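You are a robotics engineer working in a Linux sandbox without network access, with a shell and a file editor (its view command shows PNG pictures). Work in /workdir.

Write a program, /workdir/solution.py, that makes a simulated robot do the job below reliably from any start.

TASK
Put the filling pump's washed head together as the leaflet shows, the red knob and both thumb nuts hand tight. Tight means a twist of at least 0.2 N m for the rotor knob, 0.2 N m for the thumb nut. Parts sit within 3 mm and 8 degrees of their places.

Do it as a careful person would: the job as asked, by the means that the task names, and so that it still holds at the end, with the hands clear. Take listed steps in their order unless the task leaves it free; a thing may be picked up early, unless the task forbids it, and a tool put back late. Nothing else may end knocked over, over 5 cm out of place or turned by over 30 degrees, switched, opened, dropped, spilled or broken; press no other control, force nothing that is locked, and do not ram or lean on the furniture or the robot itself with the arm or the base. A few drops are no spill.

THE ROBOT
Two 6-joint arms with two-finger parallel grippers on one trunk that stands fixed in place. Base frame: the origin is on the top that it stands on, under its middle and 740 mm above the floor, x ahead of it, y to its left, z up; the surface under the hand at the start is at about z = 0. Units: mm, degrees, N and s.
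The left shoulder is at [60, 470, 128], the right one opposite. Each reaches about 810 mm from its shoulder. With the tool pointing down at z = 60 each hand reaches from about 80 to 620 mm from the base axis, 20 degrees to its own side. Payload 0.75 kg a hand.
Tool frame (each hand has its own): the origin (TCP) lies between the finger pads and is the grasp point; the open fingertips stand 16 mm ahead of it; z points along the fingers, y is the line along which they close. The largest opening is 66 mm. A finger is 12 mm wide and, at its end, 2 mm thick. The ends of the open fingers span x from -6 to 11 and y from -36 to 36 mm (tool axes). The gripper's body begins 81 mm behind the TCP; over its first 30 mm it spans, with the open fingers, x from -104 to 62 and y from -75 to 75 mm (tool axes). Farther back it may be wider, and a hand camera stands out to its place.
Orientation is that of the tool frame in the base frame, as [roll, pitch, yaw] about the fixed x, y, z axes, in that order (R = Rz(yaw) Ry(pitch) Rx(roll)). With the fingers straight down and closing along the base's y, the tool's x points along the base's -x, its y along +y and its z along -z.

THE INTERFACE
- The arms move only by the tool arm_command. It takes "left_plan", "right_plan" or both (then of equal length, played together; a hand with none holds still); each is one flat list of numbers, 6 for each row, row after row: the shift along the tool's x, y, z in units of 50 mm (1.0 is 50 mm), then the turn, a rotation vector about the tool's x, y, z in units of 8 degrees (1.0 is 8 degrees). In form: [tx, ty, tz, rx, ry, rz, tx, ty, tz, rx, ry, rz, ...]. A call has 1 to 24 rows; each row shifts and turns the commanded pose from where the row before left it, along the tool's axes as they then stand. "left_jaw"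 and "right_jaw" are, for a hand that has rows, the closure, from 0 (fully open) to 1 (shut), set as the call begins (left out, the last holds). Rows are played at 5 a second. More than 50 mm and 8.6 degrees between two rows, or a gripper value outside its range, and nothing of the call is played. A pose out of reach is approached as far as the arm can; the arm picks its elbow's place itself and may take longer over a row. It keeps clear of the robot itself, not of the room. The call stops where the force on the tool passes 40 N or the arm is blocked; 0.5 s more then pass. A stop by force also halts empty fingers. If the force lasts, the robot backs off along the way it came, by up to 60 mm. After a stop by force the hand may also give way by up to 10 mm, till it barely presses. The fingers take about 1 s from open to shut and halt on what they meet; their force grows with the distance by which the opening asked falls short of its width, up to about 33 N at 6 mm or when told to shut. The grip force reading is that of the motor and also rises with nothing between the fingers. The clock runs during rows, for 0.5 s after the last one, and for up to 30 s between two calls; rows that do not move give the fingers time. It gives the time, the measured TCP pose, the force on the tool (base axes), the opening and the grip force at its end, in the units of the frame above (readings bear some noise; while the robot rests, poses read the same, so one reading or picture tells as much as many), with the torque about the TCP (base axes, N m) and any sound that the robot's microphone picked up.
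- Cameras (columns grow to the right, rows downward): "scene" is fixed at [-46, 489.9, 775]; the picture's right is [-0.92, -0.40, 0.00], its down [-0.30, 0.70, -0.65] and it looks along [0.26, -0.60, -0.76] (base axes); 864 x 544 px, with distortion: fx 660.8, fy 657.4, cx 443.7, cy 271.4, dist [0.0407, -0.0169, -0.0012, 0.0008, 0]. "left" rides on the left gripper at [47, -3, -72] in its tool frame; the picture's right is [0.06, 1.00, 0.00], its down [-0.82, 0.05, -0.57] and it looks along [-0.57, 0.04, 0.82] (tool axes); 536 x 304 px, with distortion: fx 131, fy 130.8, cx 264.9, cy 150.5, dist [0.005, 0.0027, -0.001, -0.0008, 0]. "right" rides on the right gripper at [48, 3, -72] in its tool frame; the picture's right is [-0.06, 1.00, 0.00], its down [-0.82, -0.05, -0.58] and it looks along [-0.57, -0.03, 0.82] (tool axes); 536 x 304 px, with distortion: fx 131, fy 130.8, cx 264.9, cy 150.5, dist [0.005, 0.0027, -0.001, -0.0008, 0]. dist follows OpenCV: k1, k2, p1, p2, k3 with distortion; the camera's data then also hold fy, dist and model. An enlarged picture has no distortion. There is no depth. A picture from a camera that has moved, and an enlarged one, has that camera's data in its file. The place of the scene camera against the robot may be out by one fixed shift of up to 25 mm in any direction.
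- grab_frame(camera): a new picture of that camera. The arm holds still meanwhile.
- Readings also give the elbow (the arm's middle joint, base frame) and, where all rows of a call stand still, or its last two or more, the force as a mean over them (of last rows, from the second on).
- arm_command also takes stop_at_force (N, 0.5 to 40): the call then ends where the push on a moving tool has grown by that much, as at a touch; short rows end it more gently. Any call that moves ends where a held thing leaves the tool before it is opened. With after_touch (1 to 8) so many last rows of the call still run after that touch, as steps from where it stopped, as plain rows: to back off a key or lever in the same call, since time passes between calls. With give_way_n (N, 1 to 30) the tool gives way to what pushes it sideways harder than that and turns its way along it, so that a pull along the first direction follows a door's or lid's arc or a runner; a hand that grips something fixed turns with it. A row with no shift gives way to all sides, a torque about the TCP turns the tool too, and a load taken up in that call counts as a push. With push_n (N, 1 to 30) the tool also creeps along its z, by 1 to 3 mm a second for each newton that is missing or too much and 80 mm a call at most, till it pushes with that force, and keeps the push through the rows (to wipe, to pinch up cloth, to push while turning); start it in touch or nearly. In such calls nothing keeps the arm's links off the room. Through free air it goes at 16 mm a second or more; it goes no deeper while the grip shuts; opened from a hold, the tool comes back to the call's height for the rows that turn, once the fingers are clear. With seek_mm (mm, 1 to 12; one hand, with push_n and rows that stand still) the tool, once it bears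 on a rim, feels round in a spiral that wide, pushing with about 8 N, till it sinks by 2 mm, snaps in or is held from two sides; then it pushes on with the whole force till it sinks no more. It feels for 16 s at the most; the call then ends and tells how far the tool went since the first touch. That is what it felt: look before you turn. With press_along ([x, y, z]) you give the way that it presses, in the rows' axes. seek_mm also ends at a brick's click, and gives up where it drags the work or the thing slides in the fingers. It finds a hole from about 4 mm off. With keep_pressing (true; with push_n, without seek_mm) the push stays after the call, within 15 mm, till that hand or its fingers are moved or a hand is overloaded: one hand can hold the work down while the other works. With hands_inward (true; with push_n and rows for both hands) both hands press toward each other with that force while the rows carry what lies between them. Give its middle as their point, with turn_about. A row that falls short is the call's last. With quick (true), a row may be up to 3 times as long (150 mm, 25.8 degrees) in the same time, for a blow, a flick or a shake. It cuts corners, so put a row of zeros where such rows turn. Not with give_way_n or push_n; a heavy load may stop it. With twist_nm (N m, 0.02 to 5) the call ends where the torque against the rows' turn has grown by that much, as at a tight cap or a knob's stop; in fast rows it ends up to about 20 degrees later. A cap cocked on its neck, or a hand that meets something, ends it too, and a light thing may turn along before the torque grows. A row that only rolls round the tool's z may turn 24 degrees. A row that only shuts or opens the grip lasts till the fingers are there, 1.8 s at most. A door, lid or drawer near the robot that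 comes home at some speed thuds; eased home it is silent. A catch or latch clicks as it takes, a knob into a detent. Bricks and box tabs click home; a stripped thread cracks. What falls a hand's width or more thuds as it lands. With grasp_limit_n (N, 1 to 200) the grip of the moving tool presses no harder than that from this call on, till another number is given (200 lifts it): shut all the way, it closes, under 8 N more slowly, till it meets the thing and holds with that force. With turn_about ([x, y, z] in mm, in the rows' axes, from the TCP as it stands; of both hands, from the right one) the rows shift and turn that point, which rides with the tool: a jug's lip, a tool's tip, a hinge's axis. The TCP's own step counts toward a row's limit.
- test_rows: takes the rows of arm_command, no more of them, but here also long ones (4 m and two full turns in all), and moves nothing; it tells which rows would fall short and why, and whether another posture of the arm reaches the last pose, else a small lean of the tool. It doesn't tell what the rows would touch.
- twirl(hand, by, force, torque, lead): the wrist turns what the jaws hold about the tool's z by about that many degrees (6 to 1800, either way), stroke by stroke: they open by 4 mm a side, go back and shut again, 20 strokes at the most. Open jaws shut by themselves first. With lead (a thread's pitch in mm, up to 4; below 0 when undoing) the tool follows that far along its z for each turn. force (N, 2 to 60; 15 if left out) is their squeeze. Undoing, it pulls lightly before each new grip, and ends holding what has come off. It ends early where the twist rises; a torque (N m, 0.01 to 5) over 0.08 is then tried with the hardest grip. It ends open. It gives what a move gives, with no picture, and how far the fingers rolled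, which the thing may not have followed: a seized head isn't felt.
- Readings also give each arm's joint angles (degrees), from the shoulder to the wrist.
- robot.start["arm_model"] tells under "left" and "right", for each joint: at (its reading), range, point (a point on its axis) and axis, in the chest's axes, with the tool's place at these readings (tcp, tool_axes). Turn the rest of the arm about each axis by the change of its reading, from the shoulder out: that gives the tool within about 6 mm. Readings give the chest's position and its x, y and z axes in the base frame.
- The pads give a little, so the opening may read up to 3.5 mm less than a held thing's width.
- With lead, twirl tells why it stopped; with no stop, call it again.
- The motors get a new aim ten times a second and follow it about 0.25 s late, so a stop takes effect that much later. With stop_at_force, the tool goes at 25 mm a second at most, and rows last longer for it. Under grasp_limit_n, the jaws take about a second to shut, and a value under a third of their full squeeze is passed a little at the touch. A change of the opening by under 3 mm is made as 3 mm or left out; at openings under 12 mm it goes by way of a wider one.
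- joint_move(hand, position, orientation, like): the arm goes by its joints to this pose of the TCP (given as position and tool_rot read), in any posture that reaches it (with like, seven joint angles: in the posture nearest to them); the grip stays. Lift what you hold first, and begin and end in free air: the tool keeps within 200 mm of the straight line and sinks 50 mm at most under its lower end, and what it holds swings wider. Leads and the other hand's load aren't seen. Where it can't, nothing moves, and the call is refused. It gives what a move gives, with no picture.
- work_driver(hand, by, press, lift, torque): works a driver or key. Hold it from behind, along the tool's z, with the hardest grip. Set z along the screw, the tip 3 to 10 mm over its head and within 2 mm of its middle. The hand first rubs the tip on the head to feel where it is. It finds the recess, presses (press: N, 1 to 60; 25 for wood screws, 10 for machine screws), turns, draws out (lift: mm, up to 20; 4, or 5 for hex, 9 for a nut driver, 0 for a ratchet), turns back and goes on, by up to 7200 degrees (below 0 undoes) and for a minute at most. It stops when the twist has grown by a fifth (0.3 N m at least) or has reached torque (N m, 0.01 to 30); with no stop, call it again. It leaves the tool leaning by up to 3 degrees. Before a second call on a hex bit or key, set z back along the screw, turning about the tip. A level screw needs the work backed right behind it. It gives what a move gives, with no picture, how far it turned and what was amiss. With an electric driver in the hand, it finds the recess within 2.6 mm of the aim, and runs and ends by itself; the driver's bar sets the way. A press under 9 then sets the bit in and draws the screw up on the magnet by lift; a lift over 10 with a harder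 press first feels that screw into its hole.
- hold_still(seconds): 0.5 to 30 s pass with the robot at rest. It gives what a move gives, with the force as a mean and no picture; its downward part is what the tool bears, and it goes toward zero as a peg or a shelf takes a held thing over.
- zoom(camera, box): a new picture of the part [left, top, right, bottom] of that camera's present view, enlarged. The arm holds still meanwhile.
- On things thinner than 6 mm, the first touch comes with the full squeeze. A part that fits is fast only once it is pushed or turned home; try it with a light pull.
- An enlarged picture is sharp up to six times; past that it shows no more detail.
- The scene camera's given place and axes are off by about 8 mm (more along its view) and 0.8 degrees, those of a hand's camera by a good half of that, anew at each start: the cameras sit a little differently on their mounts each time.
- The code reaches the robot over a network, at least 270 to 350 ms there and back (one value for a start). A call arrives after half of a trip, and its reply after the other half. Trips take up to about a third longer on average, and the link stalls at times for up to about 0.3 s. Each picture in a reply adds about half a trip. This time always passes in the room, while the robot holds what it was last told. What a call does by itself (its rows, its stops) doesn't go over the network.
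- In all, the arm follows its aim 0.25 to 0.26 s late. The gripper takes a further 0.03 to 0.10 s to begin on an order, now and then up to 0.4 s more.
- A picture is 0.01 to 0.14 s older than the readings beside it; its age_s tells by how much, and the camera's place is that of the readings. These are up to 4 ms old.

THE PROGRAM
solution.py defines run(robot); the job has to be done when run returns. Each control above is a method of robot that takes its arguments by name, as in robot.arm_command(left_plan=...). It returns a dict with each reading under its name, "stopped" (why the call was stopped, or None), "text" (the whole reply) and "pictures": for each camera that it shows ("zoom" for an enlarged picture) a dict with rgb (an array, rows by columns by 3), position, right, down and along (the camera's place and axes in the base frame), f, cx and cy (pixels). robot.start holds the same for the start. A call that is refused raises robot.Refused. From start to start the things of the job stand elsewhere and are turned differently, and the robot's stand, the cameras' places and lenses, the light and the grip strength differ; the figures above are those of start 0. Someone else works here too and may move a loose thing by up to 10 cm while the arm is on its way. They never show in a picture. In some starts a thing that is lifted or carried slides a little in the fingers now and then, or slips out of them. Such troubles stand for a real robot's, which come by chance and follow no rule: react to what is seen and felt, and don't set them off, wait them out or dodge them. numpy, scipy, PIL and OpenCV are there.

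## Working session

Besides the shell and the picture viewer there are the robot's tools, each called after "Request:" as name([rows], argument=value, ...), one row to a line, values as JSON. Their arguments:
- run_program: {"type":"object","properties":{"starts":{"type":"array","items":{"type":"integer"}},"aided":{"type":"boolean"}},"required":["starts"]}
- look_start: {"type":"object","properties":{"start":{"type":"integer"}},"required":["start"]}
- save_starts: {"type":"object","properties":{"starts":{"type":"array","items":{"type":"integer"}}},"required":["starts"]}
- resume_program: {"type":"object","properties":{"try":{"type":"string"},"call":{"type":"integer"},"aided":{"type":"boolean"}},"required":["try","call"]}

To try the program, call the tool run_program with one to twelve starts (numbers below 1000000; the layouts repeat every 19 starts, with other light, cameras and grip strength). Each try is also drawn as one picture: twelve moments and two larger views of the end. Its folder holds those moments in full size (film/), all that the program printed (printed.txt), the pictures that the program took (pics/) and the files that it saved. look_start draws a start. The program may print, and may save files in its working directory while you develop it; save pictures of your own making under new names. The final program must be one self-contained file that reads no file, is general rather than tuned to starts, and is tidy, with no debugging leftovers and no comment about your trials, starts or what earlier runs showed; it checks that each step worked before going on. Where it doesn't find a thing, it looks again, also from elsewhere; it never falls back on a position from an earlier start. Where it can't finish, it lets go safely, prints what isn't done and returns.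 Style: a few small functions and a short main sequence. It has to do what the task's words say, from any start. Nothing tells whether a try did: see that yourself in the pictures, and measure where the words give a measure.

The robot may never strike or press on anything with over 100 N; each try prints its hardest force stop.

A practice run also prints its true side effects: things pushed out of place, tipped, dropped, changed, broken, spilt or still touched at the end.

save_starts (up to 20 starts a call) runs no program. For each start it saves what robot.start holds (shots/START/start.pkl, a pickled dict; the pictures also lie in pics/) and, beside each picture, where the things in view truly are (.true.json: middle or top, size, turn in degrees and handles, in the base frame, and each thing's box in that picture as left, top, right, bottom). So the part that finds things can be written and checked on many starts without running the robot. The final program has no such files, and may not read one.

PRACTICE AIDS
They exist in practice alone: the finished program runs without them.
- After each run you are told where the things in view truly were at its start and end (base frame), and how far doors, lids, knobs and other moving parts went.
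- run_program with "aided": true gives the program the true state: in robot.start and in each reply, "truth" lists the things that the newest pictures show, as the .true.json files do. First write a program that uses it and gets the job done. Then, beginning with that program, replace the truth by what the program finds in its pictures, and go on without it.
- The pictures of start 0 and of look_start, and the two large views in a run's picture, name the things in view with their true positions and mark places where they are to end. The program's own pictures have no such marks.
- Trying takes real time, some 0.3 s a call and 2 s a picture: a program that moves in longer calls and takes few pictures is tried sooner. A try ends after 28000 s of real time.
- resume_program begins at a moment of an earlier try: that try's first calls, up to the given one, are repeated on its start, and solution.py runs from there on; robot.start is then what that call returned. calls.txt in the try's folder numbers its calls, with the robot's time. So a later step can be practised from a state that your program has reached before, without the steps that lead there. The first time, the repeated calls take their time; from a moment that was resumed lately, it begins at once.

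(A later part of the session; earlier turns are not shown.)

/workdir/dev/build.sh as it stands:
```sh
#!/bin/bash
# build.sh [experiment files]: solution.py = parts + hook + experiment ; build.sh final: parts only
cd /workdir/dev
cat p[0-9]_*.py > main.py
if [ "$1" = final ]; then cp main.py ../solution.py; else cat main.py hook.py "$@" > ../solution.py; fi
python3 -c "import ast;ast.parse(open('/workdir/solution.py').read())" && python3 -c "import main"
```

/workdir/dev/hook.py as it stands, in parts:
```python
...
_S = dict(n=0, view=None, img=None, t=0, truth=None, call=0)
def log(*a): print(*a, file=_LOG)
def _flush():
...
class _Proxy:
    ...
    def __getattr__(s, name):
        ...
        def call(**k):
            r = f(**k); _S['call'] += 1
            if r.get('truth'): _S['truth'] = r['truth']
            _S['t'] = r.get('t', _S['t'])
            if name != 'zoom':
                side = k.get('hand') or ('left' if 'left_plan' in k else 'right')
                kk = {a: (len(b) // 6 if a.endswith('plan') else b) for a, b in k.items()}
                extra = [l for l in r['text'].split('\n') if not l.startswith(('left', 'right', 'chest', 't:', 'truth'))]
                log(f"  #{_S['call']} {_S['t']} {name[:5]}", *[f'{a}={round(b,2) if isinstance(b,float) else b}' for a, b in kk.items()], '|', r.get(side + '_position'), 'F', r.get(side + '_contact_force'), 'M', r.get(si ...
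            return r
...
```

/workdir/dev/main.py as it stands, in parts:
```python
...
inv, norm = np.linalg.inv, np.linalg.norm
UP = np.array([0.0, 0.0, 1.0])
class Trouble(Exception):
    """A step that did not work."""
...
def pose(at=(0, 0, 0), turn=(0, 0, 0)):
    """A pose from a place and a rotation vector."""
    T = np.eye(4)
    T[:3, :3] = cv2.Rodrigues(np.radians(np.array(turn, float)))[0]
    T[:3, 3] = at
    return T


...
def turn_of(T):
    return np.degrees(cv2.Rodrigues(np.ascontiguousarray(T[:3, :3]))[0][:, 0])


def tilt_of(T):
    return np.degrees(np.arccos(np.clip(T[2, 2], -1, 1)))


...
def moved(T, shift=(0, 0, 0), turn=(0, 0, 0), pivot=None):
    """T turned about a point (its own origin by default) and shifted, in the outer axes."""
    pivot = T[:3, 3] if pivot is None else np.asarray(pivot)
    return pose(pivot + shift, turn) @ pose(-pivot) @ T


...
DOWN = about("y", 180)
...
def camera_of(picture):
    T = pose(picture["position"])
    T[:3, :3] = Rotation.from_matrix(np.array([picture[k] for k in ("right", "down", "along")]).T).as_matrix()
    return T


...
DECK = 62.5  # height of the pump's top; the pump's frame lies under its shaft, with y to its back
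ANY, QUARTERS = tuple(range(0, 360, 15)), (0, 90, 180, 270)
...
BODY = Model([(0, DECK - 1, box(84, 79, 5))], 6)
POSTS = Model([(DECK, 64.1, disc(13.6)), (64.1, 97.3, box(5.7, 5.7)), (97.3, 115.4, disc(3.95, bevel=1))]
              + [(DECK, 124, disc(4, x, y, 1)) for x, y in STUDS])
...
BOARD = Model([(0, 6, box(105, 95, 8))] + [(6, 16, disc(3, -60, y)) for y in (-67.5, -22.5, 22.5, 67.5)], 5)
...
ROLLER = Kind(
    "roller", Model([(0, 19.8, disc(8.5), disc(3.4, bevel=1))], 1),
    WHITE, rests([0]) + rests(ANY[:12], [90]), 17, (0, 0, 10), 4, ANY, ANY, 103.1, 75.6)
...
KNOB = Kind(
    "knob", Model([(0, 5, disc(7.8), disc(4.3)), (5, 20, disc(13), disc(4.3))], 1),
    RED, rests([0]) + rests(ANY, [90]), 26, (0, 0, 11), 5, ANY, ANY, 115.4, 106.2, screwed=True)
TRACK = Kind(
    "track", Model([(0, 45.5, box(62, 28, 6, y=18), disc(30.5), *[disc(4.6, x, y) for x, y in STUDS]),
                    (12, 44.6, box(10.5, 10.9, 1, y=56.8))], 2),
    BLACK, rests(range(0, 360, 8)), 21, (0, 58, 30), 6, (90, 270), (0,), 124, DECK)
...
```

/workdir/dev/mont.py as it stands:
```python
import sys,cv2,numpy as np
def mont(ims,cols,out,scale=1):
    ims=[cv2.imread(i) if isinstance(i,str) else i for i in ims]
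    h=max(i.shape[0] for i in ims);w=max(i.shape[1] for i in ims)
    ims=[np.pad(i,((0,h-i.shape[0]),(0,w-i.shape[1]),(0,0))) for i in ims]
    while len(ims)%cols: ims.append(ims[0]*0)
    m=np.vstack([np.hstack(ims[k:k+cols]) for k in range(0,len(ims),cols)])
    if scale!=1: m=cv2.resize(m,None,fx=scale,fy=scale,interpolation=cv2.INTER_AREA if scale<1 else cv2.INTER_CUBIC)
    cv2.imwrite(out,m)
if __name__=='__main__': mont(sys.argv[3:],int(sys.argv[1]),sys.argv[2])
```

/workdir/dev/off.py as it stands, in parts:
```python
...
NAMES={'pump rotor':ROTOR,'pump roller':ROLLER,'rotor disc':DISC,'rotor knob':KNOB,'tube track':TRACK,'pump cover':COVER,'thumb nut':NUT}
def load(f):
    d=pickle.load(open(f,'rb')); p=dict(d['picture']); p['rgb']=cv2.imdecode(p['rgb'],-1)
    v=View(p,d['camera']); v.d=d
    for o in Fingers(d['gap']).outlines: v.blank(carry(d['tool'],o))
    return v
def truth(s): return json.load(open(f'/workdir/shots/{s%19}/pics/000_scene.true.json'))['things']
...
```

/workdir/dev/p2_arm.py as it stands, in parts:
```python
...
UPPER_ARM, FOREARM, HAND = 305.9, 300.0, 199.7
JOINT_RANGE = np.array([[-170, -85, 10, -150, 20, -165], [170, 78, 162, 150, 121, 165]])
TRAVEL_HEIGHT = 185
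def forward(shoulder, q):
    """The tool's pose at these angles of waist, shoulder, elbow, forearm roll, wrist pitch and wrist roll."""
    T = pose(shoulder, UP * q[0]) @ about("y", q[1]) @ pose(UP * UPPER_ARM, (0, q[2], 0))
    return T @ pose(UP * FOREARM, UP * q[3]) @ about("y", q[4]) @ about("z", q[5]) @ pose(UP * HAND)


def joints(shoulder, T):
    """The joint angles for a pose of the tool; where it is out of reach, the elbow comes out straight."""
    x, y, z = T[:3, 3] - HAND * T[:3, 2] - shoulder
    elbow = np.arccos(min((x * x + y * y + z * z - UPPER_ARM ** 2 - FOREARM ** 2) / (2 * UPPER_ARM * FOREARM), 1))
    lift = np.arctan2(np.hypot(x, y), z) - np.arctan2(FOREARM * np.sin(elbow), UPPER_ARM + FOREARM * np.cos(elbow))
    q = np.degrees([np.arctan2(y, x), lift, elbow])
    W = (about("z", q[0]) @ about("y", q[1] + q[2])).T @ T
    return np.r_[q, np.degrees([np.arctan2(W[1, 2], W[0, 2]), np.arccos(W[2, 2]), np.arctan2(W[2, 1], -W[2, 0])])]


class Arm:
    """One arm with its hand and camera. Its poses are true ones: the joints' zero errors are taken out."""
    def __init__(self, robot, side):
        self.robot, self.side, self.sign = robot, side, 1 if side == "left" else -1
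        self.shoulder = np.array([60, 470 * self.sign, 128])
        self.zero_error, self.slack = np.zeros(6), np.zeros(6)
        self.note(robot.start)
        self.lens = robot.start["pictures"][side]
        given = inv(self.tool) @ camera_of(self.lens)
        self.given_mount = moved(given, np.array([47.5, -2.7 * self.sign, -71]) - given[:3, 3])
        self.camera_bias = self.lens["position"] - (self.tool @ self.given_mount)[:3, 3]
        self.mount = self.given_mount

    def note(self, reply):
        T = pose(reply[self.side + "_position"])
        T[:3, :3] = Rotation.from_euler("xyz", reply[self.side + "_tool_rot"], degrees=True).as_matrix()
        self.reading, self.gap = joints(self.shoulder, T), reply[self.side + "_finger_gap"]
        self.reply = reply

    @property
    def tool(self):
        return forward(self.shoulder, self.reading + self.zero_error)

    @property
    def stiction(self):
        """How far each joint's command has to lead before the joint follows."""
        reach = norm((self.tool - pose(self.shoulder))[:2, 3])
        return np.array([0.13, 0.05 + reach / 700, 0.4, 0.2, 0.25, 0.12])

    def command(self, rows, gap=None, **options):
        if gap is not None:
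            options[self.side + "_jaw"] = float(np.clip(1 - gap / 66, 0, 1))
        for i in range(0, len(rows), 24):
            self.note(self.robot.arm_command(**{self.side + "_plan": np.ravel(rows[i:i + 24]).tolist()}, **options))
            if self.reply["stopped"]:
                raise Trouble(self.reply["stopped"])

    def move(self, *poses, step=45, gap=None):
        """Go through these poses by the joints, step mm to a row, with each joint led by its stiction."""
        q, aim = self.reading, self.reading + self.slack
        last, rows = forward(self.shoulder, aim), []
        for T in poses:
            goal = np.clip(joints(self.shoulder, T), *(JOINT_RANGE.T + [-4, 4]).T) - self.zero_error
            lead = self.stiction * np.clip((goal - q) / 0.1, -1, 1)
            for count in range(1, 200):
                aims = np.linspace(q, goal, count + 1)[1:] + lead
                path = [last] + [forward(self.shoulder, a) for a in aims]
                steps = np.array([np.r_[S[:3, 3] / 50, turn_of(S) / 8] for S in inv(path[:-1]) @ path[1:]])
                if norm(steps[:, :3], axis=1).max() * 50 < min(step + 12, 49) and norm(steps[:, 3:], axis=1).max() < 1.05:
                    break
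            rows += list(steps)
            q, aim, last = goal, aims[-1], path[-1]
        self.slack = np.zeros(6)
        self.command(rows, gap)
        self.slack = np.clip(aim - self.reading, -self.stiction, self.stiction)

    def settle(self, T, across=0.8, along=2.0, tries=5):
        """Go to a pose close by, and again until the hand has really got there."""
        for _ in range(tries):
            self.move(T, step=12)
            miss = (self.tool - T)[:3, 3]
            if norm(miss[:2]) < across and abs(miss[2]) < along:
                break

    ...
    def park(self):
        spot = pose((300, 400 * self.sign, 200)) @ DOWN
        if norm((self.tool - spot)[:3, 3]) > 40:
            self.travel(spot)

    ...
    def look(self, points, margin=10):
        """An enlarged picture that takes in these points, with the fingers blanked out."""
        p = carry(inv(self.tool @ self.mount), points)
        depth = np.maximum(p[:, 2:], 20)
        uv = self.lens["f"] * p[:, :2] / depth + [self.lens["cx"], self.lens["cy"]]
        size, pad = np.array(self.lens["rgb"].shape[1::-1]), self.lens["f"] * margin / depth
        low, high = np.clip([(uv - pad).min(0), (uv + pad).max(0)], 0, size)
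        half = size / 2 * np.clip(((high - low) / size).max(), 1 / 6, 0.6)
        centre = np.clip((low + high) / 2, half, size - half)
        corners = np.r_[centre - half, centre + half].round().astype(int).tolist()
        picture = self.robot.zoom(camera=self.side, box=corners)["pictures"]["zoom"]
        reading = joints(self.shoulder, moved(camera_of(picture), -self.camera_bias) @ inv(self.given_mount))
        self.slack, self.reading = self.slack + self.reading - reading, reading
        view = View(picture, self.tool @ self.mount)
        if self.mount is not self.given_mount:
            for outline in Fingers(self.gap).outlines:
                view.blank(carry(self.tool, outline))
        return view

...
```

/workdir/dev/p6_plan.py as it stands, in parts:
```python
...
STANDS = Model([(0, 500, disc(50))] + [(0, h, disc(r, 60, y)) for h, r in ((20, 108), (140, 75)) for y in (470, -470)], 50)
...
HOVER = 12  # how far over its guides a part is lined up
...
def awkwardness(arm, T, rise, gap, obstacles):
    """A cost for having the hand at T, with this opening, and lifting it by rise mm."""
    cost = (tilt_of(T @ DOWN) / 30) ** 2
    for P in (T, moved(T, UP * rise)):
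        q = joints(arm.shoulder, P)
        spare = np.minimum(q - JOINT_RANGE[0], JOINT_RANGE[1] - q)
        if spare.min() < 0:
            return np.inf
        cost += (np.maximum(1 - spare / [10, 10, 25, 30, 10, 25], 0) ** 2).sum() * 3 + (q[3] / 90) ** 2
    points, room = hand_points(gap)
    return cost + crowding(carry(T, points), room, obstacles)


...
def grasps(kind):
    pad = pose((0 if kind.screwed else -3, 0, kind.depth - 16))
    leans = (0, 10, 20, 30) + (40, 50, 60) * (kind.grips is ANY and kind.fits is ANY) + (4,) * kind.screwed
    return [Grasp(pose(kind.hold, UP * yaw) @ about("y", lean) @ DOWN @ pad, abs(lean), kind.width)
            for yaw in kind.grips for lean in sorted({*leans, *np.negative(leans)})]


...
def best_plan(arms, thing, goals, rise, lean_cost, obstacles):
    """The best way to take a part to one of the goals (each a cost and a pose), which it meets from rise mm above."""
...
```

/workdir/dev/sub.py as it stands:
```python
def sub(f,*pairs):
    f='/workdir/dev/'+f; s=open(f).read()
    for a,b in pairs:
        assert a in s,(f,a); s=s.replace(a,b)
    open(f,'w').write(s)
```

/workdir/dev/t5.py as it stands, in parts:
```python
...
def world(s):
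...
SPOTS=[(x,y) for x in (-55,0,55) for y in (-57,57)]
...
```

```bash
cd /workdir/dev; python3 - <<'EOF'
from sub import sub
s=open('p2_arm.py').read()
a=s.index("    @property\n    def stiction"); b=s.index("    def settle(")
s=s[:a]+'''    def command(self, rows, gap=None, **options):
        if gap is not None:
            options[self.side + "_jaw"] = float(np.clip(1 - gap / 66, 0, 1))
        for i in range(0, len(rows), 24):
            self.note(self.robot.arm_command(**{self.side + "_plan": np.ravel(rows[i:i + 24]).tolist()}, **options))
            if self.reply["stopped"]:
                self.aim = self.reading
                raise Trouble(self.reply["stopped"])

    def move(self, *poses, step=45, gap=None):
        """Go through these poses by the joints, step mm to a row, with each joint led by its lag."""
        q, last, rows = self.reading, forward(self.shoulder, self.aim), []
        for T in poses:
            goal = np.clip(joints(self.shoulder, T, JOINT_RANGE[0, 2]), *JOINT_RANGE) - self.zero_error
            way = np.clip((goal - q) / 0.12, -1, 1)
            lead = self.lag.mean(0) + way * np.diff(self.lag, axis=0)[0] / 2
            for count in range(1, 200):
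                aims = np.linspace(q, goal, count + 1)[1:] + lead
                path = [last] + [forward(self.shoulder, a) for a in aims]
                steps = np.array([np.r_[S[:3, 3] / 50, turn_of(S) / 8] for S in inv(path[:-1]) @ path[1:]])
                if norm(steps[:, :3], axis=1).max() * 50 < min(step + 12, 49) and norm(steps[:, 3:], axis=1).max() < 1.05:
                    break
            rows += list(steps)
            start, q, last, self.aim = q, goal, path[-1], aims[-1]
        self.command(rows, gap)
        went = np.array([start - self.reading, self.reading - start]) > 0.2
        seen = np.clip(self.aim - self.reading, -LAG * 2, LAG * 2)
        self.lag += 0.6 * went * (seen - self.lag)

'''+s[b:]
open('p2_arm.py','w').write(s)
sub('p2_arm.py',("def joints(shoulder, T):","def joints(shoulder, T, least_bend=0):"),("the elbow comes out straight","the elbow keeps the least bend"),
("    elbow = np.arccos(min((x * x + y * y + z * z - UPPER_ARM ** 2 - FOREARM ** 2) / (2 * UPPER_ARM * FOREARM), 1))\n",
 "    cosine = (x * x + y * y + z * z - UPPER_ARM ** 2 - FOREARM ** 2) / (2 * UPPER_ARM * FOREARM)\n    elbow = np.arccos(min(cosine, np.cos(np.radians(least_bend))))\n"),
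("[[-170, -85, 10, -150, 20, -165], [170, 78, 162, 150, 121, 165]])","[[-170, -88, 14, -150, 18, -168], [170, 80, 164, 150, 123, 168]])\nLAG = np.array([0.13, 0.6, 0.4, 0.2, 0.25, 0.12])  # how far a joint's command has to lead before it follows"),
("        self.zero_error, self.slack = np.zeros(6), np.zeros(6)\n        self.note(robot.start)\n","        self.note(robot.start)\n        self.zero_error, self.aim, self.lag = np.zeros(6), self.reading, np.array([-LAG, LAG])\n"),
("""        reading = joints(self.shoulder, moved(camera_of(picture), -self.camera_bias) @ inv(self.given_mount))
        self.slack, self.reading = self.slack + self.reading - reading, reading
""","""        self.reading = joints(self.shoulder, moved(camera_of(picture), -self.camera_bias) @ inv(self.given_mount))
"""))
sub('hook.py',("extra = [l for l in r['text'].split('\\n') if not l.startswith(('left', 'right', 'chest', 't:', 'truth'))]",
"extra = [l for l in r['text'].split('\\n') if l.split(':')[0] not in _STD]"),
("def log(*a)","_STD = {'t', 'truth', 'chest position', 'chest axes'} | {f'{s}_{k}' for s in ('left', 'right') for k in ('position', 'tool_rot', 'contact_force', 'torque', 'finger_gap', 'grip_force', 'joint angles', 'elbow', 'mean_force')}\ndef log(*a)"),
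("kk = {a: (len(b) // 6 if a.endswith('plan') else b) for a, b in k.items()}","kk = {a.replace('_plan', '').replace('left', 'L').replace('right', 'R'): (len(b) // 6 if a.endswith('plan') else b) for a, b in k.items() if a != 'press_along'}"),
("{name[:5]}\"","{name[:5].replace('arm_c', '')}\""),
(", ('STOP ' + r['stopped']) if r.get('stopped') else ''",", 'STOP' if r.get('stopped') else ''"))
EOF
cat > e6.py <<'EOF'
def experiment(robot):
    rng=np.random.default_rng(1); D=[]
    arms=[Arm(robot,'right'),Arm(robot,'left')]
    def go(a,T,tag,step=12):
        q=a.reading; a.move(T,step=step); r1=a.reading.copy(); a.command(np.zeros((1,6)))
        D.append(dict(tag=tag,q0=q,T=T,aim=a.aim.copy(),r1=r1,r2=a.reading.copy(),lag=a.lag.copy())); _pk.dump(D,open('D.pkl','wb'))
    for a in arms: a.park()
    a=arms[1]
    for (x,y) in ((200,200),(230,-30),(240,-60)):
        go(a,pose((x,y,200))@DOWN,'far',45); z=195
        for rep in range(2):
            for dz in (-35,-6,-5,-4,-3,0,0,6,47):
                z+=dz; d=rng.uniform(-1,1,2); go(a,pose((x+d[0],y+d[1],z))@DOWN,f'{y} {dz}')
EOF
./build.sh e6.py
```

```text
(no output)
```

Request:
run_program(starts=[3])

```text
start 3: the program ran to its end; ended at 126 s after 116 calls; force stops 0; side effects: none; picture: runs/011_start3/film.png
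truly, at the start (base frame, mm): filling pump middle [230.0, -52.0, 62.0], turned -94.0 degrees; pump rotor middle [273.0, 255.0, 26.0], turned 83.0 degrees; pump roller middle [135.0, 247.0, 16.0], turned -14.0 degrees; pump roller middle [199.0, 226.0, 16.0], turned 123.0 degrees; pump roller middle [165.0, 142.0, 16.0], turned -90.0 degrees; pump roller middle [127.0, 138.0, 16.0], turned -169.0 degrees; rotor disc middle [335.0, 153.0, 10.0], turned -113.0 degrees; tube track middle [298.0, -361.0, 29.0], turned -60.0 degrees; pump cover middle [162.0, -218.0, 19.0], turned -4.0 degrees; rotor knob middle [159.0, 79.0, 16.0], turned 140.0 degrees; thumb nut middle [217.0, 165.0, 13.0], turned -90.0 degrees; thumb nut middle [214.0, 93.0, 13.0], turned 85.0 degrees; filling pump leaflet middle [496.0, 24.0, 133.0], turned -92.0 degrees; rotor parts board middle [225.0, 165.0, 8.0], turned -90.0 degrees; teal t-shirt middle [493.0, 377.0, 44.0], its own corners (two of the hem, then the upper outer ends) [[587.0, 386.0, 4.0], [483.0, 358.0, 2.0], [574.0, 506.0, 12.0], [562.0, 318.0, 1.0]], the middle of its top edge [383.0, 410.0, 5.0], 12% lying open; track parts board middle [235.0, -265.0, 3.0], turned -90.0 degrees
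truly, at the end (base frame, mm): filling pump middle [230.0, -52.0, 62.0], turned -94.0 degrees; pump rotor middle [273.0, 255.0, 26.0], turned 83.0 degrees; pump roller middle [135.0, 247.0, 16.0], turned -14.0 degrees; pump roller middle [199.0, 226.0, 16.0], turned 123.0 degrees; pump roller middle [165.0, 142.0, 16.0], turned -90.0 degrees; pump roller middle [127.0, 138.0, 16.0], turned -169.0 degrees; rotor disc middle [335.0, 153.0, 10.0], turned -113.0 degrees; tube track middle [298.0, -361.0, 29.0], turned -60.0 degrees; pump cover middle [162.0, -218.0, 19.0], turned -4.0 degrees; rotor knob middle [159.0, 79.0, 16.0], turned 140.0 degrees; thumb nut middle [217.0, 165.0, 13.0], turned -90.0 degrees; thumb nut middle [214.0, 93.0, 13.0], turned 85.0 degrees; track parts board middle [235.0, -265.0, 3.0], turned -90.0 degrees; green t-shirt middle [481.0, -494.0, 46.0], its own corners (two of the hem, then the upper outer ends) [[383.0, -451.0, 2.0], [415.0, -470.0, 1.0], [385.0, -534.0, 30.0], [385.0, -519.0, 4.0]], the middle of its top edge [540.0, -515.0, 79.0], 12% lying open; rotor parts board middle [225.0, 165.0, 8.0], turned -90.0 degrees; filling pump leaflet middle [496.0, 24.0, 133.0], turned -92.0 degrees
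```

```bash
cd /workdir/dev; cat > t7.py <<'EOF'
from off import *
np.set_printoptions(precision=2)
D=pickle.load(open(sys.argv[1],'rb')); sh=np.array([60,470,128])
for d in D:
    T=d['T']; u=(T[:3,3]-sh)*[1,1,0]; u/=norm(u); B=np.array([u,np.cross(UP,u),UP])
    e=lambda q:B@(forward(sh,q)-T)[:3,3]
    print(f"{d['tag']:8}",' '.join(f'{x:5.1f}' for x in e(d['r2'])),'| lag',' '.join(f'{x:5.2f}' for x in (d['aim']-d['r2'])[[0,1,2,4]]),'| went',' '.join(f'{x:4.1f}' for x in (d['r2']-d['q0'])[[0,1,2,4]]),f"creep {norm(e(d['r2'])-e(d['r1'])):.1f}")
EOF
python3 t7.py ../runs/011_start3/D.pkl; grep -v "F \[.*g [0-9.]* [0-9.]*  $" ../runs/011_start3/log.txt | cut -c1-300 | head
```

```text
far       -2.4   1.8   1.9 | lag -0.06  0.33  0.16 -0.92 | went -45.9  9.6 -9.2 -0.2 creep 1.0
200 -35    1.4   2.6   1.9 | lag -0.05  0.37  0.73 -0.45 | went  0.0  1.5  6.3 -8.4 creep 1.1
200 -6     0.3   3.1  -0.4 | lag -0.19  0.30  0.66 -0.42 | went -0.0  0.4  1.3 -1.3 creep 1.0
200 -5    -0.2   2.9  -1.9 | lag -0.11  0.24  0.49 -0.24 | went -0.1  0.5  0.8 -1.2 creep 0.3
200 -4     0.4   1.9  -0.2 | lag  0.15  0.16  0.73 -0.41 | went -0.0  0.3  0.1 -0.4 creep 0.3
200 -3     0.5   2.7   0.3 | lag -0.08  0.02  0.76 -0.45 | went  0.0  0.2  0.3 -0.6 creep 0.3
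200 0     -0.4   1.2  -1.8 | lag  0.22 -0.74  0.50 -0.22 | went -0.1 -0.1  0.5 -0.3 creep 0.4
200 0      0.1   1.9  -1.0 | lag  0.05 -0.72  0.14  0.36 | went  0.1 -0.2  0.0  0.1 creep 0.2
200 6     -2.3   1.3  -3.2 | lag  0.12 -0.85 -0.35  0.13 | went -0.2 -0.1 -0.6  1.4 creep 0.5
200 47    -1.9   0.1  -2.3 | lag  0.43 -0.42 -0.87  0.50 | went -0.3 -2.3 -7.0  8.7 creep 0.6
200 -35   -3.0   1.0  -1.8 | lag  0.39  0.73 -0.22  0.08 | went  0.1  1.0  5.7 -6.9 creep 0.7
200 -6    -0.6   1.0  -1.3 | lag  0.33  0.48 -0.53 -0.12 | went  0.2  1.0  0.1 -0.8 creep 1.1
200 -5    -0.0   1.3  -1.2 | lag  0.35 -0.57 -0.04 -0.02 | went  0.1 -0.1  1.0 -1.2 creep 1.1
200 -4    -0.1   2.3  -1.9 | lag  0.19  0.45 -0.06  0.12 | went  0.3  0.5  0.4 -0.8 creep 0.8
200 -3    -0.1   3.0  -0.3 | lag -0.01  0.22  0.17 -0.20 | went -0.1  0.2  0.0 -0.1 creep 0.3
200 0     -0.0   2.7   1.2 | lag  0.10 -0.41  0.20 -0.22 | went -0.1 -0.5  0.3 -0.0 creep 0.2
200 0     -1.1   2.9   0.3 | lag  0.01  0.57 -0.72 -0.08 | went  0.1  0.2 -0.1 -0.1 creep 0.2
200 6     -1.2   1.8  -0.8 | lag  0.27 -0.39 -0.83  0.43 | went -0.1 -0.4 -0.5  1.0 creep 0.4
200 47    -0.5   1.0  -0.4 | lag  0.48 -0.51 -0.74  0.23 | went -0.1 -1.8 -7.4  9.3 creep 0.4
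far        0.7   4.2   0.4 | lag  0.03 -0.58  1.07 -0.88 | went -8.4 51.2 -75.4 24.3 creep 0.4
-30 -35   -0.6   4.4  -9.1 | lag -0.13 -1.69  0.52 -0.61 | went -0.0 -2.7 14.6 -10.7 creep 0.8
-30 -6    -0.6   4.0  -6.5 | lag -0.07 -1.57  0.45 -0.46 | went -0.0 -0.3  1.2 -1.4 creep 0.2
-30 -5     0.1   3.3  -5.2 | lag  0.04 -1.98  1.09 -0.99 | went  0.0 -0.3  1.2 -0.9 creep 0.6
-30 -4    -1.2   3.5  -5.3 | lag -0.03 -1.51  0.41 -0.58 | went -0.0 -0.2  1.2 -1.0 creep 0.8
-30 -3    -1.4   3.0  -6.3 | lag  0.08 -1.57  0.38 -0.55 | went  0.0 -0.1  0.9 -0.7 creep 0.1
-30 0     -0.4   3.5  -6.0 | lag -0.03 -1.66  0.13 -0.50 | went  0.0 -0.1  0.1 -0.2 creep 0.2
-30 0     -0.1   4.0  -5.2 | lag -0.08 -1.64  0.37 -0.47 | went -0.0 -0.1  0.1 -0.1 creep 0.5
-30 6     -0.3   2.8  -4.9 | lag  0.09 -1.44 -0.25  0.01 | went -0.0 -0.0 -1.2  1.1 creep 0.4
-30 47     0.4   1.8   1.3 | lag  0.25 -0.38  0.67 -0.58 | went -0.3  2.3 -14.4 11.6 creep 0.4
-30 -35    2.4   2.5  -6.2 | lag  0.32 -2.38  1.64 -0.93 | went  0.0 -0.7  9.6 -8.2 creep 0.4
-30 -6     1.0   2.3  -5.5 | lag  0.33 -1.92  0.99 -0.56 | went  0.2 -1.0  2.8 -1.9 creep 0.3
-30 -5     0.8   2.6  -3.3 | lag  0.28 -1.84  1.29 -0.80 | went  0.0  0.0  0.5 -0.6 creep 0.1
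-30 -4     0.4   4.0  -3.2 | lag  0.12 -1.69  1.07 -0.68 | went -0.0 -0.1  0.9 -0.8 creep 0.1
-30 -3     0.3   2.9  -5.3 | lag  0.26 -1.76  0.80 -0.45 | went  0.0 -0.3  1.5 -1.1 creep 0.1
-30 0     -0.4   2.5  -2.3 | lag  0.24 -1.45  0.22 -0.42 | went  0.0 -0.0 -0.5  0.4 creep 0.8
-30 0     -0.2   3.3  -5.9 | lag  0.10 -1.61  0.40 -0.16 | went  0.0 -0.2  1.0 -0.7 creep 0.3
-30 6     -0.4   2.0  -2.5 | lag  0.26 -1.55  0.30 -0.64 | went  0.0 -0.1 -1.7  1.8 creep 0.9
-30 47     1.4   3.0  -1.2 | lag  0.12 -0.01 -0.45  0.42 | went -0.1  2.1 -13.1 10.0 creep 0.5
far      -18.0   2.0  -8.7 | lag  0.23 -0.78  1.11 -0.61 | went -0.0  7.2 -12.9  6.2 creep 1.2
-60 -35   -5.5   2.1  -5.1 | lag  0.28 -0.09  0.09 -0.30 | went  0.0  2.9  1.7 -4.0 creep 2.9
-60 -6    -3.2   3.1  -0.8 | lag  0.14 -0.36  0.55 -1.05 | went  0.0  1.0 -1.5  0.2 creep 0.2
-60 -5    -0.6   2.5   0.2 | lag  0.21 -1.27  0.42 -0.53 | went  0.0 -0.3  1.4 -1.2 creep 2.6
-60 -4    -0.3   3.4  -6.1 | lag  0.13 -1.65  0.25 -0.30 | went  0.1 -0.2  2.3 -1.7 creep 1.1
-60 -3     1.6   4.0   4.6 | lag  0.03 -1.40  1.18 -0.85 | went -0.0  0.0 -1.6  0.2 creep 0.1
-60 0      0.9   3.7   4.9 | lag  0.04 -1.26  1.70 -0.92 | went  0.0 -0.0  0.0  0.1 creep 0.0
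-60 0     -0.1   3.9  -0.6 | lag  0.05 -0.52  1.40 -1.04 | went -0.0  0.6 -0.1  0.3 creep 0.2
-60 6     -1.2   3.7  -0.8 | lag  0.03 -1.45  1.10 -0.69 | went  0.0  0.2 -1.5  1.3 creep 0.1
-60 47   -15.4   4.1 -13.9 | lag  0.01 -3.29  3.43 -1.96 | went -0.1 -2.3 -2.4  5.2 creep 2.5
-60 -35   -4.5   4.0  -1.2 | lag  0.08 -1.68  3.30 -2.15 | went -0.0  2.2  0.1 -2.9 creep 0.2
-60 -6    -1.7   4.1  -0.4 | lag  0.03 -2.11  2.60 -1.42 | went -0.0  0.1  0.8 -1.3 creep 3.1
-60 -5     0.0   4.0   3.2 | lag  0.05 -1.41  1.82 -1.08 | went -0.0 -0.3  0.8 -0.8 creep 0.1
-60 -4     0.1   4.0  -7.8 | lag  0.06 -1.95  0.69 -0.43 | went -0.0 -0.3  3.5 -2.2 creep 2.7
-60 -3     0.8   3.4  -8.2 | lag  0.13 -2.31  1.32 -0.69 | went -0.0 -0.0  0.8 -0.7 creep 0.0
-60 0      0.1   3.1  -7.3 | lag  0.15 -1.79  0.48 -0.26 | went  0.0 -0.1 -0.0  0.0 creep 0.6
-60 0      0.3   2.7  -6.6 | lag  0.20 -1.99  1.01 -0.59 | went  0.0  0.1 -0.2  0.2 creep 0.3
-60 6     -0.1   3.0   3.0 | lag  0.16 -1.68  2.99 -1.80 | went  0.0  1.1 -5.1  3.3 creep 0.1
-60 47   -15.0   2.6 -15.9 | lag  0.09 -2.31  1.38 -0.43 | went -0.0 -3.7  1.6  2.6 creep 1.2
  #1 2.9  R=11 | [300.0, -398.8, 199.0] F [7.8, 2.4, 3.3] M [-0.18, 0.21, 0.01] g 66.0 0.0  right joints allow a turn about the tool's z of: [160.0, -190.0]
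  #2 4.9  L=5 | [300.7, 397.0, 200.8] F [9.4, -3.6, 4.4] M [0.04, 0.35, -0.02] g 66.0 0.0  left joints allow a turn about the tool's z of: [190.0, -160.0]
  #3 6.7  L=5 | [199.9, 203.8, 202.0] F [-4.1, 5.5, -3.8] M [0.23, 0.15, 0.02] g 66.0 0.1  left joints allow a turn about the tool's z of: [230.0, -110.0]
  #4 7.6  L=1 | [200.5, 203.0, 201.9] F [-2.6, 7.6, -2.8] M [0.23, 0.16, -0.01] g 66.0 0.0  left_mean force: [-3.61, 7.45, -3.28] / right_mean force: [5.72, 2.26, 2.33] / left joints allow a turn about the tool's z of: [230.0, -110.0]
  #5 8.8  L=2 | [202.9, 201.0, 163.0] F [0.7, -0.6, 4.7] M [0.2, 0.21, -0.02] g 66.0 0.1  left joints allow a turn about the tool's z of: [230.0, -110.0]
  #6 9.8  L=1 | [203.0, 200.9, 161.9] F [0.2, -0.1, 5.3] M [0.23, 0.24, -0.02] g 66.0 0.0  left_mean force: [0.95, -0.84, 5.28] / right_mean force: [5.76, 1.97, 1.78] / left joints allow a turn about the tool's z of: [230.0, -110.0]
  #7 10.8  L=1 | [202.0, 202.1, 154.6] F [0.5, -1.1, 5.6] M [0.28, 0.18, 0.0] g 66.0 0.1  left joints allow a turn about the tool's z of: [230.0, -110.0]
  #8 11.9  L=1 | [202.2, 202.1, 153.6] F [1.3, -1.0, 4.6] M [0.31, 0.17, 0.09] g 66.0 0.1  left_mean force: [0.86, -0.93, 5.26] / right_mean force: [4.91, 2.25, 1.91] / left joints allow a turn about the tool's z of: [230.0, -110.0]
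  #9 12.9  L=1 | [202.2, 201.3, 147.4] F [1.4, -1.2, 5.2] M [0.32, 0.15, 0.01] g 66.0 0.1  left joints allow a turn about the tool's z of: [230.0, -110.0]
  #10 13.9  L=1 | [202.1, 201.4, 147.1] F [0.8, -0.4, 4.7] M [0.3, 0.16, 0.01] g 66.0 0.1  left_mean force: [1.09, -0.71, 4.81] / right_mean force: [4.82, 1.64, 1.05] / left joints allow a turn about the tool's z of: [230.0, -110.0]
```

```bash
cd /workdir/dev; python3 - <<'EOF'
from off import *
np.set_printoptions(precision=2)
D=pickle.load(open('../runs/011_start3/D.pkl','rb'))
for j in (3,5): print(j,np.array([(d['aim']-d['r2'])[j] for d in D[:38:2]]))
from sub import sub
sub('p2_arm.py',("    def move(self, *poses",'''    def relax(self):
        """Set the commanded pose to the present one, so that it is known again."""
        now = {key: self.reply[f"{self.side}_{name}"] for key, name in
               (("position", "position"), ("orientation", "tool_rot"), ("like", "joint angles"))}
        self.aim = self.reading
        self.note(self.robot.joint_move(hand=self.side, **now))

    def move(self, *poses'''),("-LAG * 2, LAG * 2","-LAG * 3, LAG * 3"))
sub('hook.py',("if l.split(':')[0] not in _STD]","if l.split(':')[0] not in _STD and 'joints allow' not in l and '_mean force' not in l]"))
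sub('e6.py',("    for a in arms: a.park()\n","    for a in arms: a.relax(); a.park()\n"),("((200,200),(230,-30),(240,-60))","((200,200),(230,-30),(200,60))"))
sub('t7.py',("[[0,1,2,4]]),'| went'","),'| went'"),("[[0,1,2,4]]),f\"creep {norm(e(d['r2'])-e(d['r1'])):.1f}\")","[:4]))"))
EOF
./build.sh e6.py
```

```text
3 [-0.07 -0.44 -0.5  -0.41 -0.37 -0.53 -0.45 -0.46 -0.45 -0.52 -0.54 -0.57 -0.57 -0.57 -0.82 -0.76 -0.82 -0.6  -0.54]
5 [ 0.06  0.07  0.28  0.24  0.2   0.46  0.31  0.04  0.13  0.43  0.07  0.15  0.15 -0.06 -0.03  0.21 -0.1   0.12  0.14]
```

Request:
run_program(starts=[3])

```text
start 3: the program ran to its end; ended at 129 s after 118 calls; force stops 0; side effects: none; picture: runs/012_start3/film.png
truly, at the start (base frame, mm): filling pump middle [230.0, -52.0, 62.0], turned -94.0 degrees; pump rotor middle [273.0, 255.0, 26.0], turned 83.0 degrees; pump roller middle [135.0, 247.0, 16.0], turned -14.0 degrees; pump roller middle [199.0, 226.0, 16.0], turned 123.0 degrees; pump roller middle [165.0, 142.0, 16.0], turned -90.0 degrees; pump roller middle [127.0, 138.0, 16.0], turned -169.0 degrees; rotor disc middle [335.0, 153.0, 10.0], turned -113.0 degrees; tube track middle [298.0, -361.0, 29.0], turned -60.0 degrees; pump cover middle [162.0, -218.0, 19.0], turned -4.0 degrees; rotor knob middle [159.0, 79.0, 16.0], turned 140.0 degrees; thumb nut middle [217.0, 165.0, 13.0], turned -90.0 degrees; thumb nut middle [214.0, 93.0, 13.0], turned 85.0 degrees; filling pump leaflet middle [496.0, 24.0, 133.0], turned -92.0 degrees; rotor parts board middle [225.0, 165.0, 8.0], turned -90.0 degrees; teal t-shirt middle [493.0, 377.0, 44.0], its own corners (two of the hem, then the upper outer ends) [[587.0, 386.0, 4.0], [483.0, 358.0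, 2.0], [574.0, 506.0, 12.0], [562.0, 318.0, 1.0]], the middle of its top edge [383.0, 410.0, 5.0], 12% lying open; track parts board middle [235.0, -265.0, 3.0], turned -90.0 degrees
truly, at the end (base frame, mm): filling pump middle [230.0, -52.0, 62.0], turned -94.0 degrees; pump rotor middle [273.0, 255.0, 26.0], turned 83.0 degrees; pump roller middle [135.0, 247.0, 16.0], turned -14.0 degrees; pump roller middle [199.0, 226.0, 16.0], turned 123.0 degrees; pump roller middle [165.0, 142.0, 16.0], turned -90.0 degrees; pump roller middle [127.0, 138.0, 16.0], turned -169.0 degrees; rotor disc middle [335.0, 153.0, 10.0], turned -113.0 degrees; tube track middle [298.0, -361.0, 29.0], turned -60.0 degrees; pump cover middle [162.0, -218.0, 19.0], turned -4.0 degrees; rotor knob middle [159.0, 79.0, 16.0], turned 140.0 degrees; thumb nut middle [217.0, 165.0, 13.0], turned -90.0 degrees; thumb nut middle [214.0, 93.0, 13.0], turned 85.0 degrees; rotor parts board middle [225.0, 165.0, 8.0], turned -90.0 degrees; track parts board middle [235.0, -265.0, 3.0], turned -90.0 degrees; green t-shirt middle [481.0, -494.0, 46.0], its own corners (two of the hem, then the upper outer ends) [[383.0, -451.0, 2.0], [415.0, -470.0, 1.0], [385.0, -534.0, 30.0], [385.0, -519.0, 4.0]], the middle of its top edge [540.0, -515.0, 79.0], 12% lying open; filling pump leaflet middle [496.0, 24.0, 133.0], turned -92.0 degrees
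```

```bash
cd /workdir/dev; python3 t7.py ../runs/012_start3/D.pkl; head -4 ../runs/012_start3/log.txt | cut -c1-400
```

```text
far       -5.9   0.4  -1.7 | lag  0.08  0.23 -0.82 -0.06 -0.67  0.23 | went -46.0  8.7 -8.2  0.0
200 -35   -0.8   0.0  -2.4 | lag  0.06 -0.27  0.23 -0.01 -0.55  0.14 | went  0.1  2.1  5.8 -0.1
200 -6     0.1   1.4   0.2 | lag -0.08 -0.52  0.42  0.00 -0.68  0.07 | went -0.0 -0.0  0.7  0.2
200 -5    -0.3   0.9  -2.2 | lag -0.07 -0.08 -0.12 -0.20  0.04  0.15 | went -0.0  0.4  1.1 -0.1
200 -4    -0.1   0.1  -1.1 | lag  0.07 -0.20 -0.43  0.05 -0.13  0.17 | went  0.0  0.5  0.0 -0.0
200 -3     1.1   0.8  -0.2 | lag -0.04 -0.36  0.28  0.07 -0.19  0.17 | went -0.1  0.3  0.0  0.0
200 0      0.4  -0.9  -1.5 | lag  0.14 -0.91  0.11  0.23 -0.16  0.29 | went -0.0 -0.0  0.3 -0.2
200 0      0.4   0.5  -2.3 | lag  0.01 -1.09  0.14  0.19 -0.22  0.13 | went  0.0  0.0  0.1  0.2
200 6      0.2   0.2  -4.4 | lag  0.10 -1.24 -0.71 -0.07  0.11  0.33 | went -0.2 -0.1 -0.7  0.0
200 47    -0.7  -1.1  -4.6 | lag  0.38 -1.00 -1.16 -0.18  0.28  0.51 | went -0.3 -2.1 -7.0  0.0
200 -35   -2.3  -0.4  -0.3 | lag  0.12  0.03 -0.29 -0.02 -0.35  0.19 | went  0.3  0.6  5.3 -0.2
200 -6    -1.2  -0.2  -1.0 | lag  0.21  0.26 -0.66  0.11  0.13  0.38 | went  0.1  0.3  1.0  0.2
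200 -5     0.1  -0.2  -0.8 | lag  0.23  0.01 -0.35 -0.15 -0.15  0.40 | went  0.0  0.5  0.4  0.0
200 -4     1.0  -0.6  -0.5 | lag  0.27 -0.16 -0.17 -0.11 -0.13  0.43 | went  0.1  0.5  0.2 -0.0
200 -3     1.1   0.8   0.7 | lag  0.05 -0.51 -0.20 -0.00 -0.07  0.04 | went  0.1 -0.0  0.4 -0.1
200 0      1.1   0.7   0.0 | lag  0.07 -1.00 -0.13  0.11  0.25  0.09 | went -0.0 -0.2  0.3 -0.0
200 0     -0.6   0.9   0.1 | lag  0.10  0.16 -1.20  0.07  0.34  0.24 | went -0.1 -0.0 -0.0  0.1
200 6     -0.6   0.2  -0.8 | lag  0.17 -0.84 -1.17 -0.05  0.31  0.07 | went  0.0 -0.3 -0.7  0.0
200 47    -0.5  -0.2   0.4 | lag  0.21 -0.79 -1.15 -0.01  0.25  0.14 | went -0.0 -2.0 -7.3 -0.0
far       -0.4   4.7  -0.8 | lag -0.28  0.23 -1.84  0.05  0.69 -0.45 | went -8.2 50.2 -72.9 -0.0
-30 -35   -1.2   1.3 -10.8 | lag -0.21 -1.58 -0.94  0.04  0.20 -0.35 | went -0.5 -1.9 13.2  0.0
-30 -6     0.6   0.3  -3.1 | lag -0.12 -1.69 -0.84 -0.03  0.14 -0.37 | went -0.1 -0.2  0.1  0.1
-30 -5     0.5  -0.2  -4.0 | lag  0.13 -1.66 -0.74 -0.09  0.14 -0.20 | went  0.0 -0.6  2.1 -0.0
-30 -4    -0.7   0.3  -4.4 | lag -0.03 -0.55 -1.83 -0.06  0.88 -0.05 | went  0.0 -0.2  1.1 -0.0
-30 -3    -1.1  -0.2  -1.8 | lag  0.03 -0.39 -1.11  0.11  0.56  0.20 | went  0.1  0.1 -0.0 -0.1
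-30 0     -0.8   0.1  -1.4 | lag -0.12 -1.77 -0.80  0.23  0.12  0.17 | went -0.0 -0.0 -0.1  0.0
-30 0     -0.9   0.9  -0.8 | lag -0.27 -1.74 -0.81  0.19  0.03 -0.04 | went  0.0 -0.1  0.1  0.0
-30 6     -2.3  -0.1  -1.0 | lag -0.02 -0.52 -1.05  0.12  0.14  0.10 | went -0.0 -0.0 -1.1  0.1
-30 47    -0.4   0.4  -5.1 | lag -0.16  0.11 -1.80  0.08  0.72  0.00 | went -0.0  2.5 -12.7 -0.0
-30 -35    0.9   1.1  -0.3 | lag -0.27 -2.34  0.35  0.15 -0.54  0.00 | went  0.0 -1.0  7.7 -0.0
-30 -6    -0.2  -0.8  -3.2 | lag  0.12 -1.90 -0.20  0.13 -0.12  0.19 | went -0.0 -1.1  3.6  0.1
-30 -5    -0.6  -0.3  -0.8 | lag  0.07 -1.40 -0.10  0.08 -0.30  0.12 | went  0.0 -0.0  0.5 -0.0
-30 -4     0.1   0.6   1.2 | lag -0.25 -0.36 -0.13  0.15 -0.17 -0.07 | went -0.0 -0.1  0.6 -0.0
-30 -3    -0.2  -0.0  -2.2 | lag  0.06 -1.98 -0.10  0.03 -0.28  0.14 | went -0.0 -0.0  1.2  0.2
-30 0     -1.5   0.0  -0.4 | lag  0.09 -0.26 -1.30 -0.19  0.33  0.15 | went  0.0  0.0 -0.3  0.0
-30 0     -0.5   0.0  -3.2 | lag -0.13 -1.84 -0.47  0.03 -0.03  0.01 | went -0.0 -0.2  0.8 -0.3
-30 6     -1.3  -0.9  -1.3 | lag  0.13 -1.44 -1.29  0.35  0.18  0.15 | went  0.1  0.0 -1.5 -0.0
-30 47     0.2   0.0  -2.3 | lag -0.16 -0.17 -1.08  0.19  0.23  0.02 | went -0.1  2.9 -14.0  0.2
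far        0.9  -1.3   1.5 | lag  0.28 -1.89  0.24  0.12 -0.42  0.36 | went -0.0 -25.1 39.4 -0.0
60 -35     0.1  -0.5  -2.9 | lag  0.19 -0.32  0.14  0.12 -0.26  0.28 | went  0.2  0.9  7.2  0.0
60 -6     -0.9   0.0  -2.1 | lag -0.09 -1.15 -0.23  0.15 -0.04 -0.04 | went -0.0 -0.0  1.1 -0.1
60 -5     -0.7  -0.3   1.0 | lag  0.09 -1.55 -0.17  0.18 -0.17 -0.13 | went  0.0 -0.4  0.9  0.0
60 -4      0.0   0.8   0.9 | lag -0.02 -0.07 -0.08  0.06 -0.18 -0.16 | went  0.1  0.3  0.4  0.1
60 -3     -1.0   1.4  -0.1 | lag -0.29  0.09 -0.37 -0.06 -0.07 -0.25 | went -0.0  0.2  0.4  0.0
60 0       1.2   0.6  -0.1 | lag -0.20 -0.35 -0.69 -0.06  0.01 -0.16 | went -0.1  0.6 -0.9 -0.0
60 0       0.1   0.8   2.4 | lag -0.14 -1.50  0.03 -0.03 -0.44 -0.15 | went  0.0 -0.5  0.2 -0.0
60 6      -0.5   0.7   0.6 | lag -0.18 -1.55 -0.67  0.03 -0.32 -0.20 | went  0.0  0.0 -0.8 -0.1
60 47      2.0   0.5  -0.7 | lag -0.19 -1.91 -0.49  0.02  0.05 -0.17 | went -0.2 -0.9 -7.5  0.1
60 -35     0.5   0.7  -0.6 | lag -0.02 -0.34 -0.08 -0.09 -0.19 -0.08 | went  0.1  0.5  5.9  0.1
60 -6     -0.2   0.1  -0.4 | lag -0.10 -0.74 -0.14 -0.15 -0.17  0.05 | went -0.2  0.1  1.0  0.0
60 -5     -0.6  -0.8  -0.2 | lag  0.07 -1.14 -0.17  0.14 -0.26 -0.03 | went  0.0 -0.0  1.0 -0.3
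60 -4     -0.0  -0.3   0.1 | lag -0.04 -0.55 -0.20  0.36 -0.09  0.01 | went  0.0 -0.1  0.8 -0.0
60 -3     -0.3  -0.4  -0.5 | lag  0.09 -0.23 -0.24  0.20 -0.09  0.13 | went -0.0  0.2  0.4  0.2
60 0      -1.0  -0.5  -0.7 | lag  0.13 -0.19 -1.02  0.21  0.16  0.10 | went  0.1  0.1 -0.1 -0.1
60 0      -0.6   0.2  -0.4 | lag  0.15 -0.77 -0.94  0.04  0.03  0.14 | went  0.1 -0.0 -0.0  0.2
60 6      -0.9   0.8   0.1 | lag -0.08 -1.37 -0.73 -0.00 -0.19  0.03 | went  0.1 -0.0 -1.2 -0.0
60 47     -0.7   1.0  -0.4 | lag -0.21 -1.46 -1.23 -0.06  0.32  0.01 | went -0.1 -1.2 -7.2  0.1
  #1 0.9 joint hand=right position=[286.6, -36.1, 269.9] orientation=[-179.2, -0.4, -179.8] like=[62.4, 35.8, 0.0, 27.9, 0.1, 117.2, 62.2] | [286.8, -35.4, 264.2] F [3.0, 4.8, 4.9] M [-0.23, 0.11, 0.02] g 66.0 0.0  
  #2 4.1  R=12 | [299.8, -399.2, 198.0] F [7.5, 3.0, 3.3] M [-0.15, 0.26, -0.05] g 66.0 0.1  
  #3 5.2 joint hand=left position=[312.2, 278.5, 271.7] orientation=[179.4, -0.6, 179.9] like=[37.3, -7.1, 0.0, 89.8, -0.1, 98.2, 37.1] | [312.4, 278.4, 270.8] F [1.0, 0.1, 4.8] M [-0.02, -0.09, -0.01] g 66.0 0.1  
  #4 7.0  L=5 | [300.7, 398.4, 197.9] F [7.6, -2.4, 4.7] M [0.05, 0.33, 0.02] g 66.0 0.0  
```

```bash
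cd /workdir/dev
python3 - <<'EOF'
from off import *
for s in range(19):
    L={(*t['centre'][:2],t['yaw']) for f in glob.glob(f'/workdir/shots/{s}/pics/*.true.json') for t in json.load(open(f))['things'] if 'leaflet' in t['name']}
    far=max(t['centre'][0]+NAMES[t['name']].model.radius*.6 for t in truth(s) if t['name'] in NAMES); p=[t for t in truth(s) if t['name']=='filling pump'][0]
    print(s,*[f'foot {x-96:.0f} y {y:.0f} {a:.0f}' for x,y,a in L],f'far {far:.0f} pump',p['centre'][0],end=' || ' if s%2==0 else '\n')
EOF
```

```text
0 foot 425 y -120 -92 far 360 pump 224.0 || 1 far 349 pump 171.0
2 far 349 pump 221.0 || 3 foot 400 y 24 -92 far 351 pump 230.0
4 foot 422 y -13 -92 far 357 pump 225.0 || 5 foot 396 y -118 -91 far 345 pump 225.0
6 far 337 pump 225.0 || 7 foot 417 y -87 -94 far 349 pump 225.0
8 far 449 pump 340.0 || 9 far 353 pump 171.0
10 foot 460 y 23 -90 far 410 pump 275.0 || 11 foot 401 y -27 -92 far 349 pump 225.0
12 foot 403 y -73 -95 far 374 pump 224.0 || 13 far 312 pump 198.0
14 far 362 pump 226.0 || 15 far 360 pump 189.0
16 far 337 pump 228.0 || 17 foot 496 y -47 -89 far 443 pump 352.0
18 foot 405 y 48 -86 far 349 pump 183.0 || 
```

```bash
cd /workdir/dev; python3 - <<'EOF'
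from sub import sub
sub('p6_plan.py',("(40, 50, 60) *","(40, 50, 60, 70, 80) *"),("cost += (np.maximum(1 - spare / [10, 10, 25, 30, 10, 25], 0) ** 2).sum() * 3","cost += np.maximum(1 - spare / [10, 10, 26, 30, 10, 25], 0) ** 2 @ [3, 3, 7, 3, 3, 3]"))
EOF
./build.sh e6.py; cat > t8.py <<'EOF'
from t5 import *
for s,k in ((1,TRACK),(8,TRACK),(13,TRACK),(18,KNOB),(5,ROLLER)):
    pump,board,things=world(s)
    for th in [t for t in things if t.kind is k and (k is TRACK or tilt_of(t.pose)>50)]:
        obs=[(STANDS,pose()),(BODY,pump),(POSTS,pump),(BOARD,board)]+[t.solid for t in things if t is not th]
        goals=[(0,pump@pose((0,0,k.seat)))] if k is TRACK else [(0,pump@pose((x,y,DECK),UP*yaw)) for x,y in SPOTS for yaw in ANY[::2]]
        p=best_plan(arms,th,goals,k.entry-k.seat+HOVER if k is TRACK else 20,lambda l:0,obs); T=p.start@p.grasp.tool; G=p.goal@p.grasp.tool
        print(s,k.name,p.arm.side,p.grasp.lean,round(p.cost),'pick',round(awkwardness(p.arm,T,25,k.width+10,obs+[th.solid])),'free',round(awkwardness(p.arm,T,25,k.width+10,[])),joints(p.arm.shoulder,T).round(),T[:3,3].round(),'place',joints(p.arm.shoulder,moved(G,UP*(73 if k is TRACK else 0))).round(),G[:3,3].round(),'pump yaw',turn_of(pump)[2].round())
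EOF
python3 t8.py
```

```text
1 track right 10 30 pick 30 free 0 [  53.   26.   97.  -10.   52. -122.] [ 328. -165.   46.] place [80. 45. 39. 10. 99. 73.] [118.  34. 102.] pump yaw 98.0
8 track right 20 28 pick 25 free 1 [ 40.  28.  95. -19.  43.  52.] [ 433. -215.   47.] place [ 59.  53.  27.   8.  82. -25.] [346.  61. 103.] pump yaw -6.0
13 track right 10 5 pick 5 free 4 [ 58.  24.  99.  -3.  66. 164.] [ 251. -185.   47.] place [ 84.  26.  70. -10.  84.  88.] [141. -41. 103.] pump yaw 87.0
18 knob left 70 96 pick 83 free 82 [-10.  12. 144. -41.  65.  88.] [131. 338.  20.] place [-55.  63.  50. -67.  93. -64.] [200. -51.  77.] pump yaw -173.0
5 roller left 60 7 pick 2 free 2 [-63.  26. 108. -36.  23.  58.] [220.  59.  20.] place [-44.  57.  56. -56.  91. -62.] [292.  11.  76.] pump yaw -90.0
5 roller left 60 35 pick 30 free 1 [-69.  33.  97. -31.  65. 128.] [103. 102.  20.] place [-44.  57.  56. -56.  91. -62.] [292.  11.  76.] pump yaw -90.0
5 roller left 50 17 pick 14 free 2 [-60.  26. 114. -53.  54. 128.] [112. 125.  20.] place [-46.  54.  56. -48.  87. -66.] [292.  11.  78.] pump yaw -90.0
```

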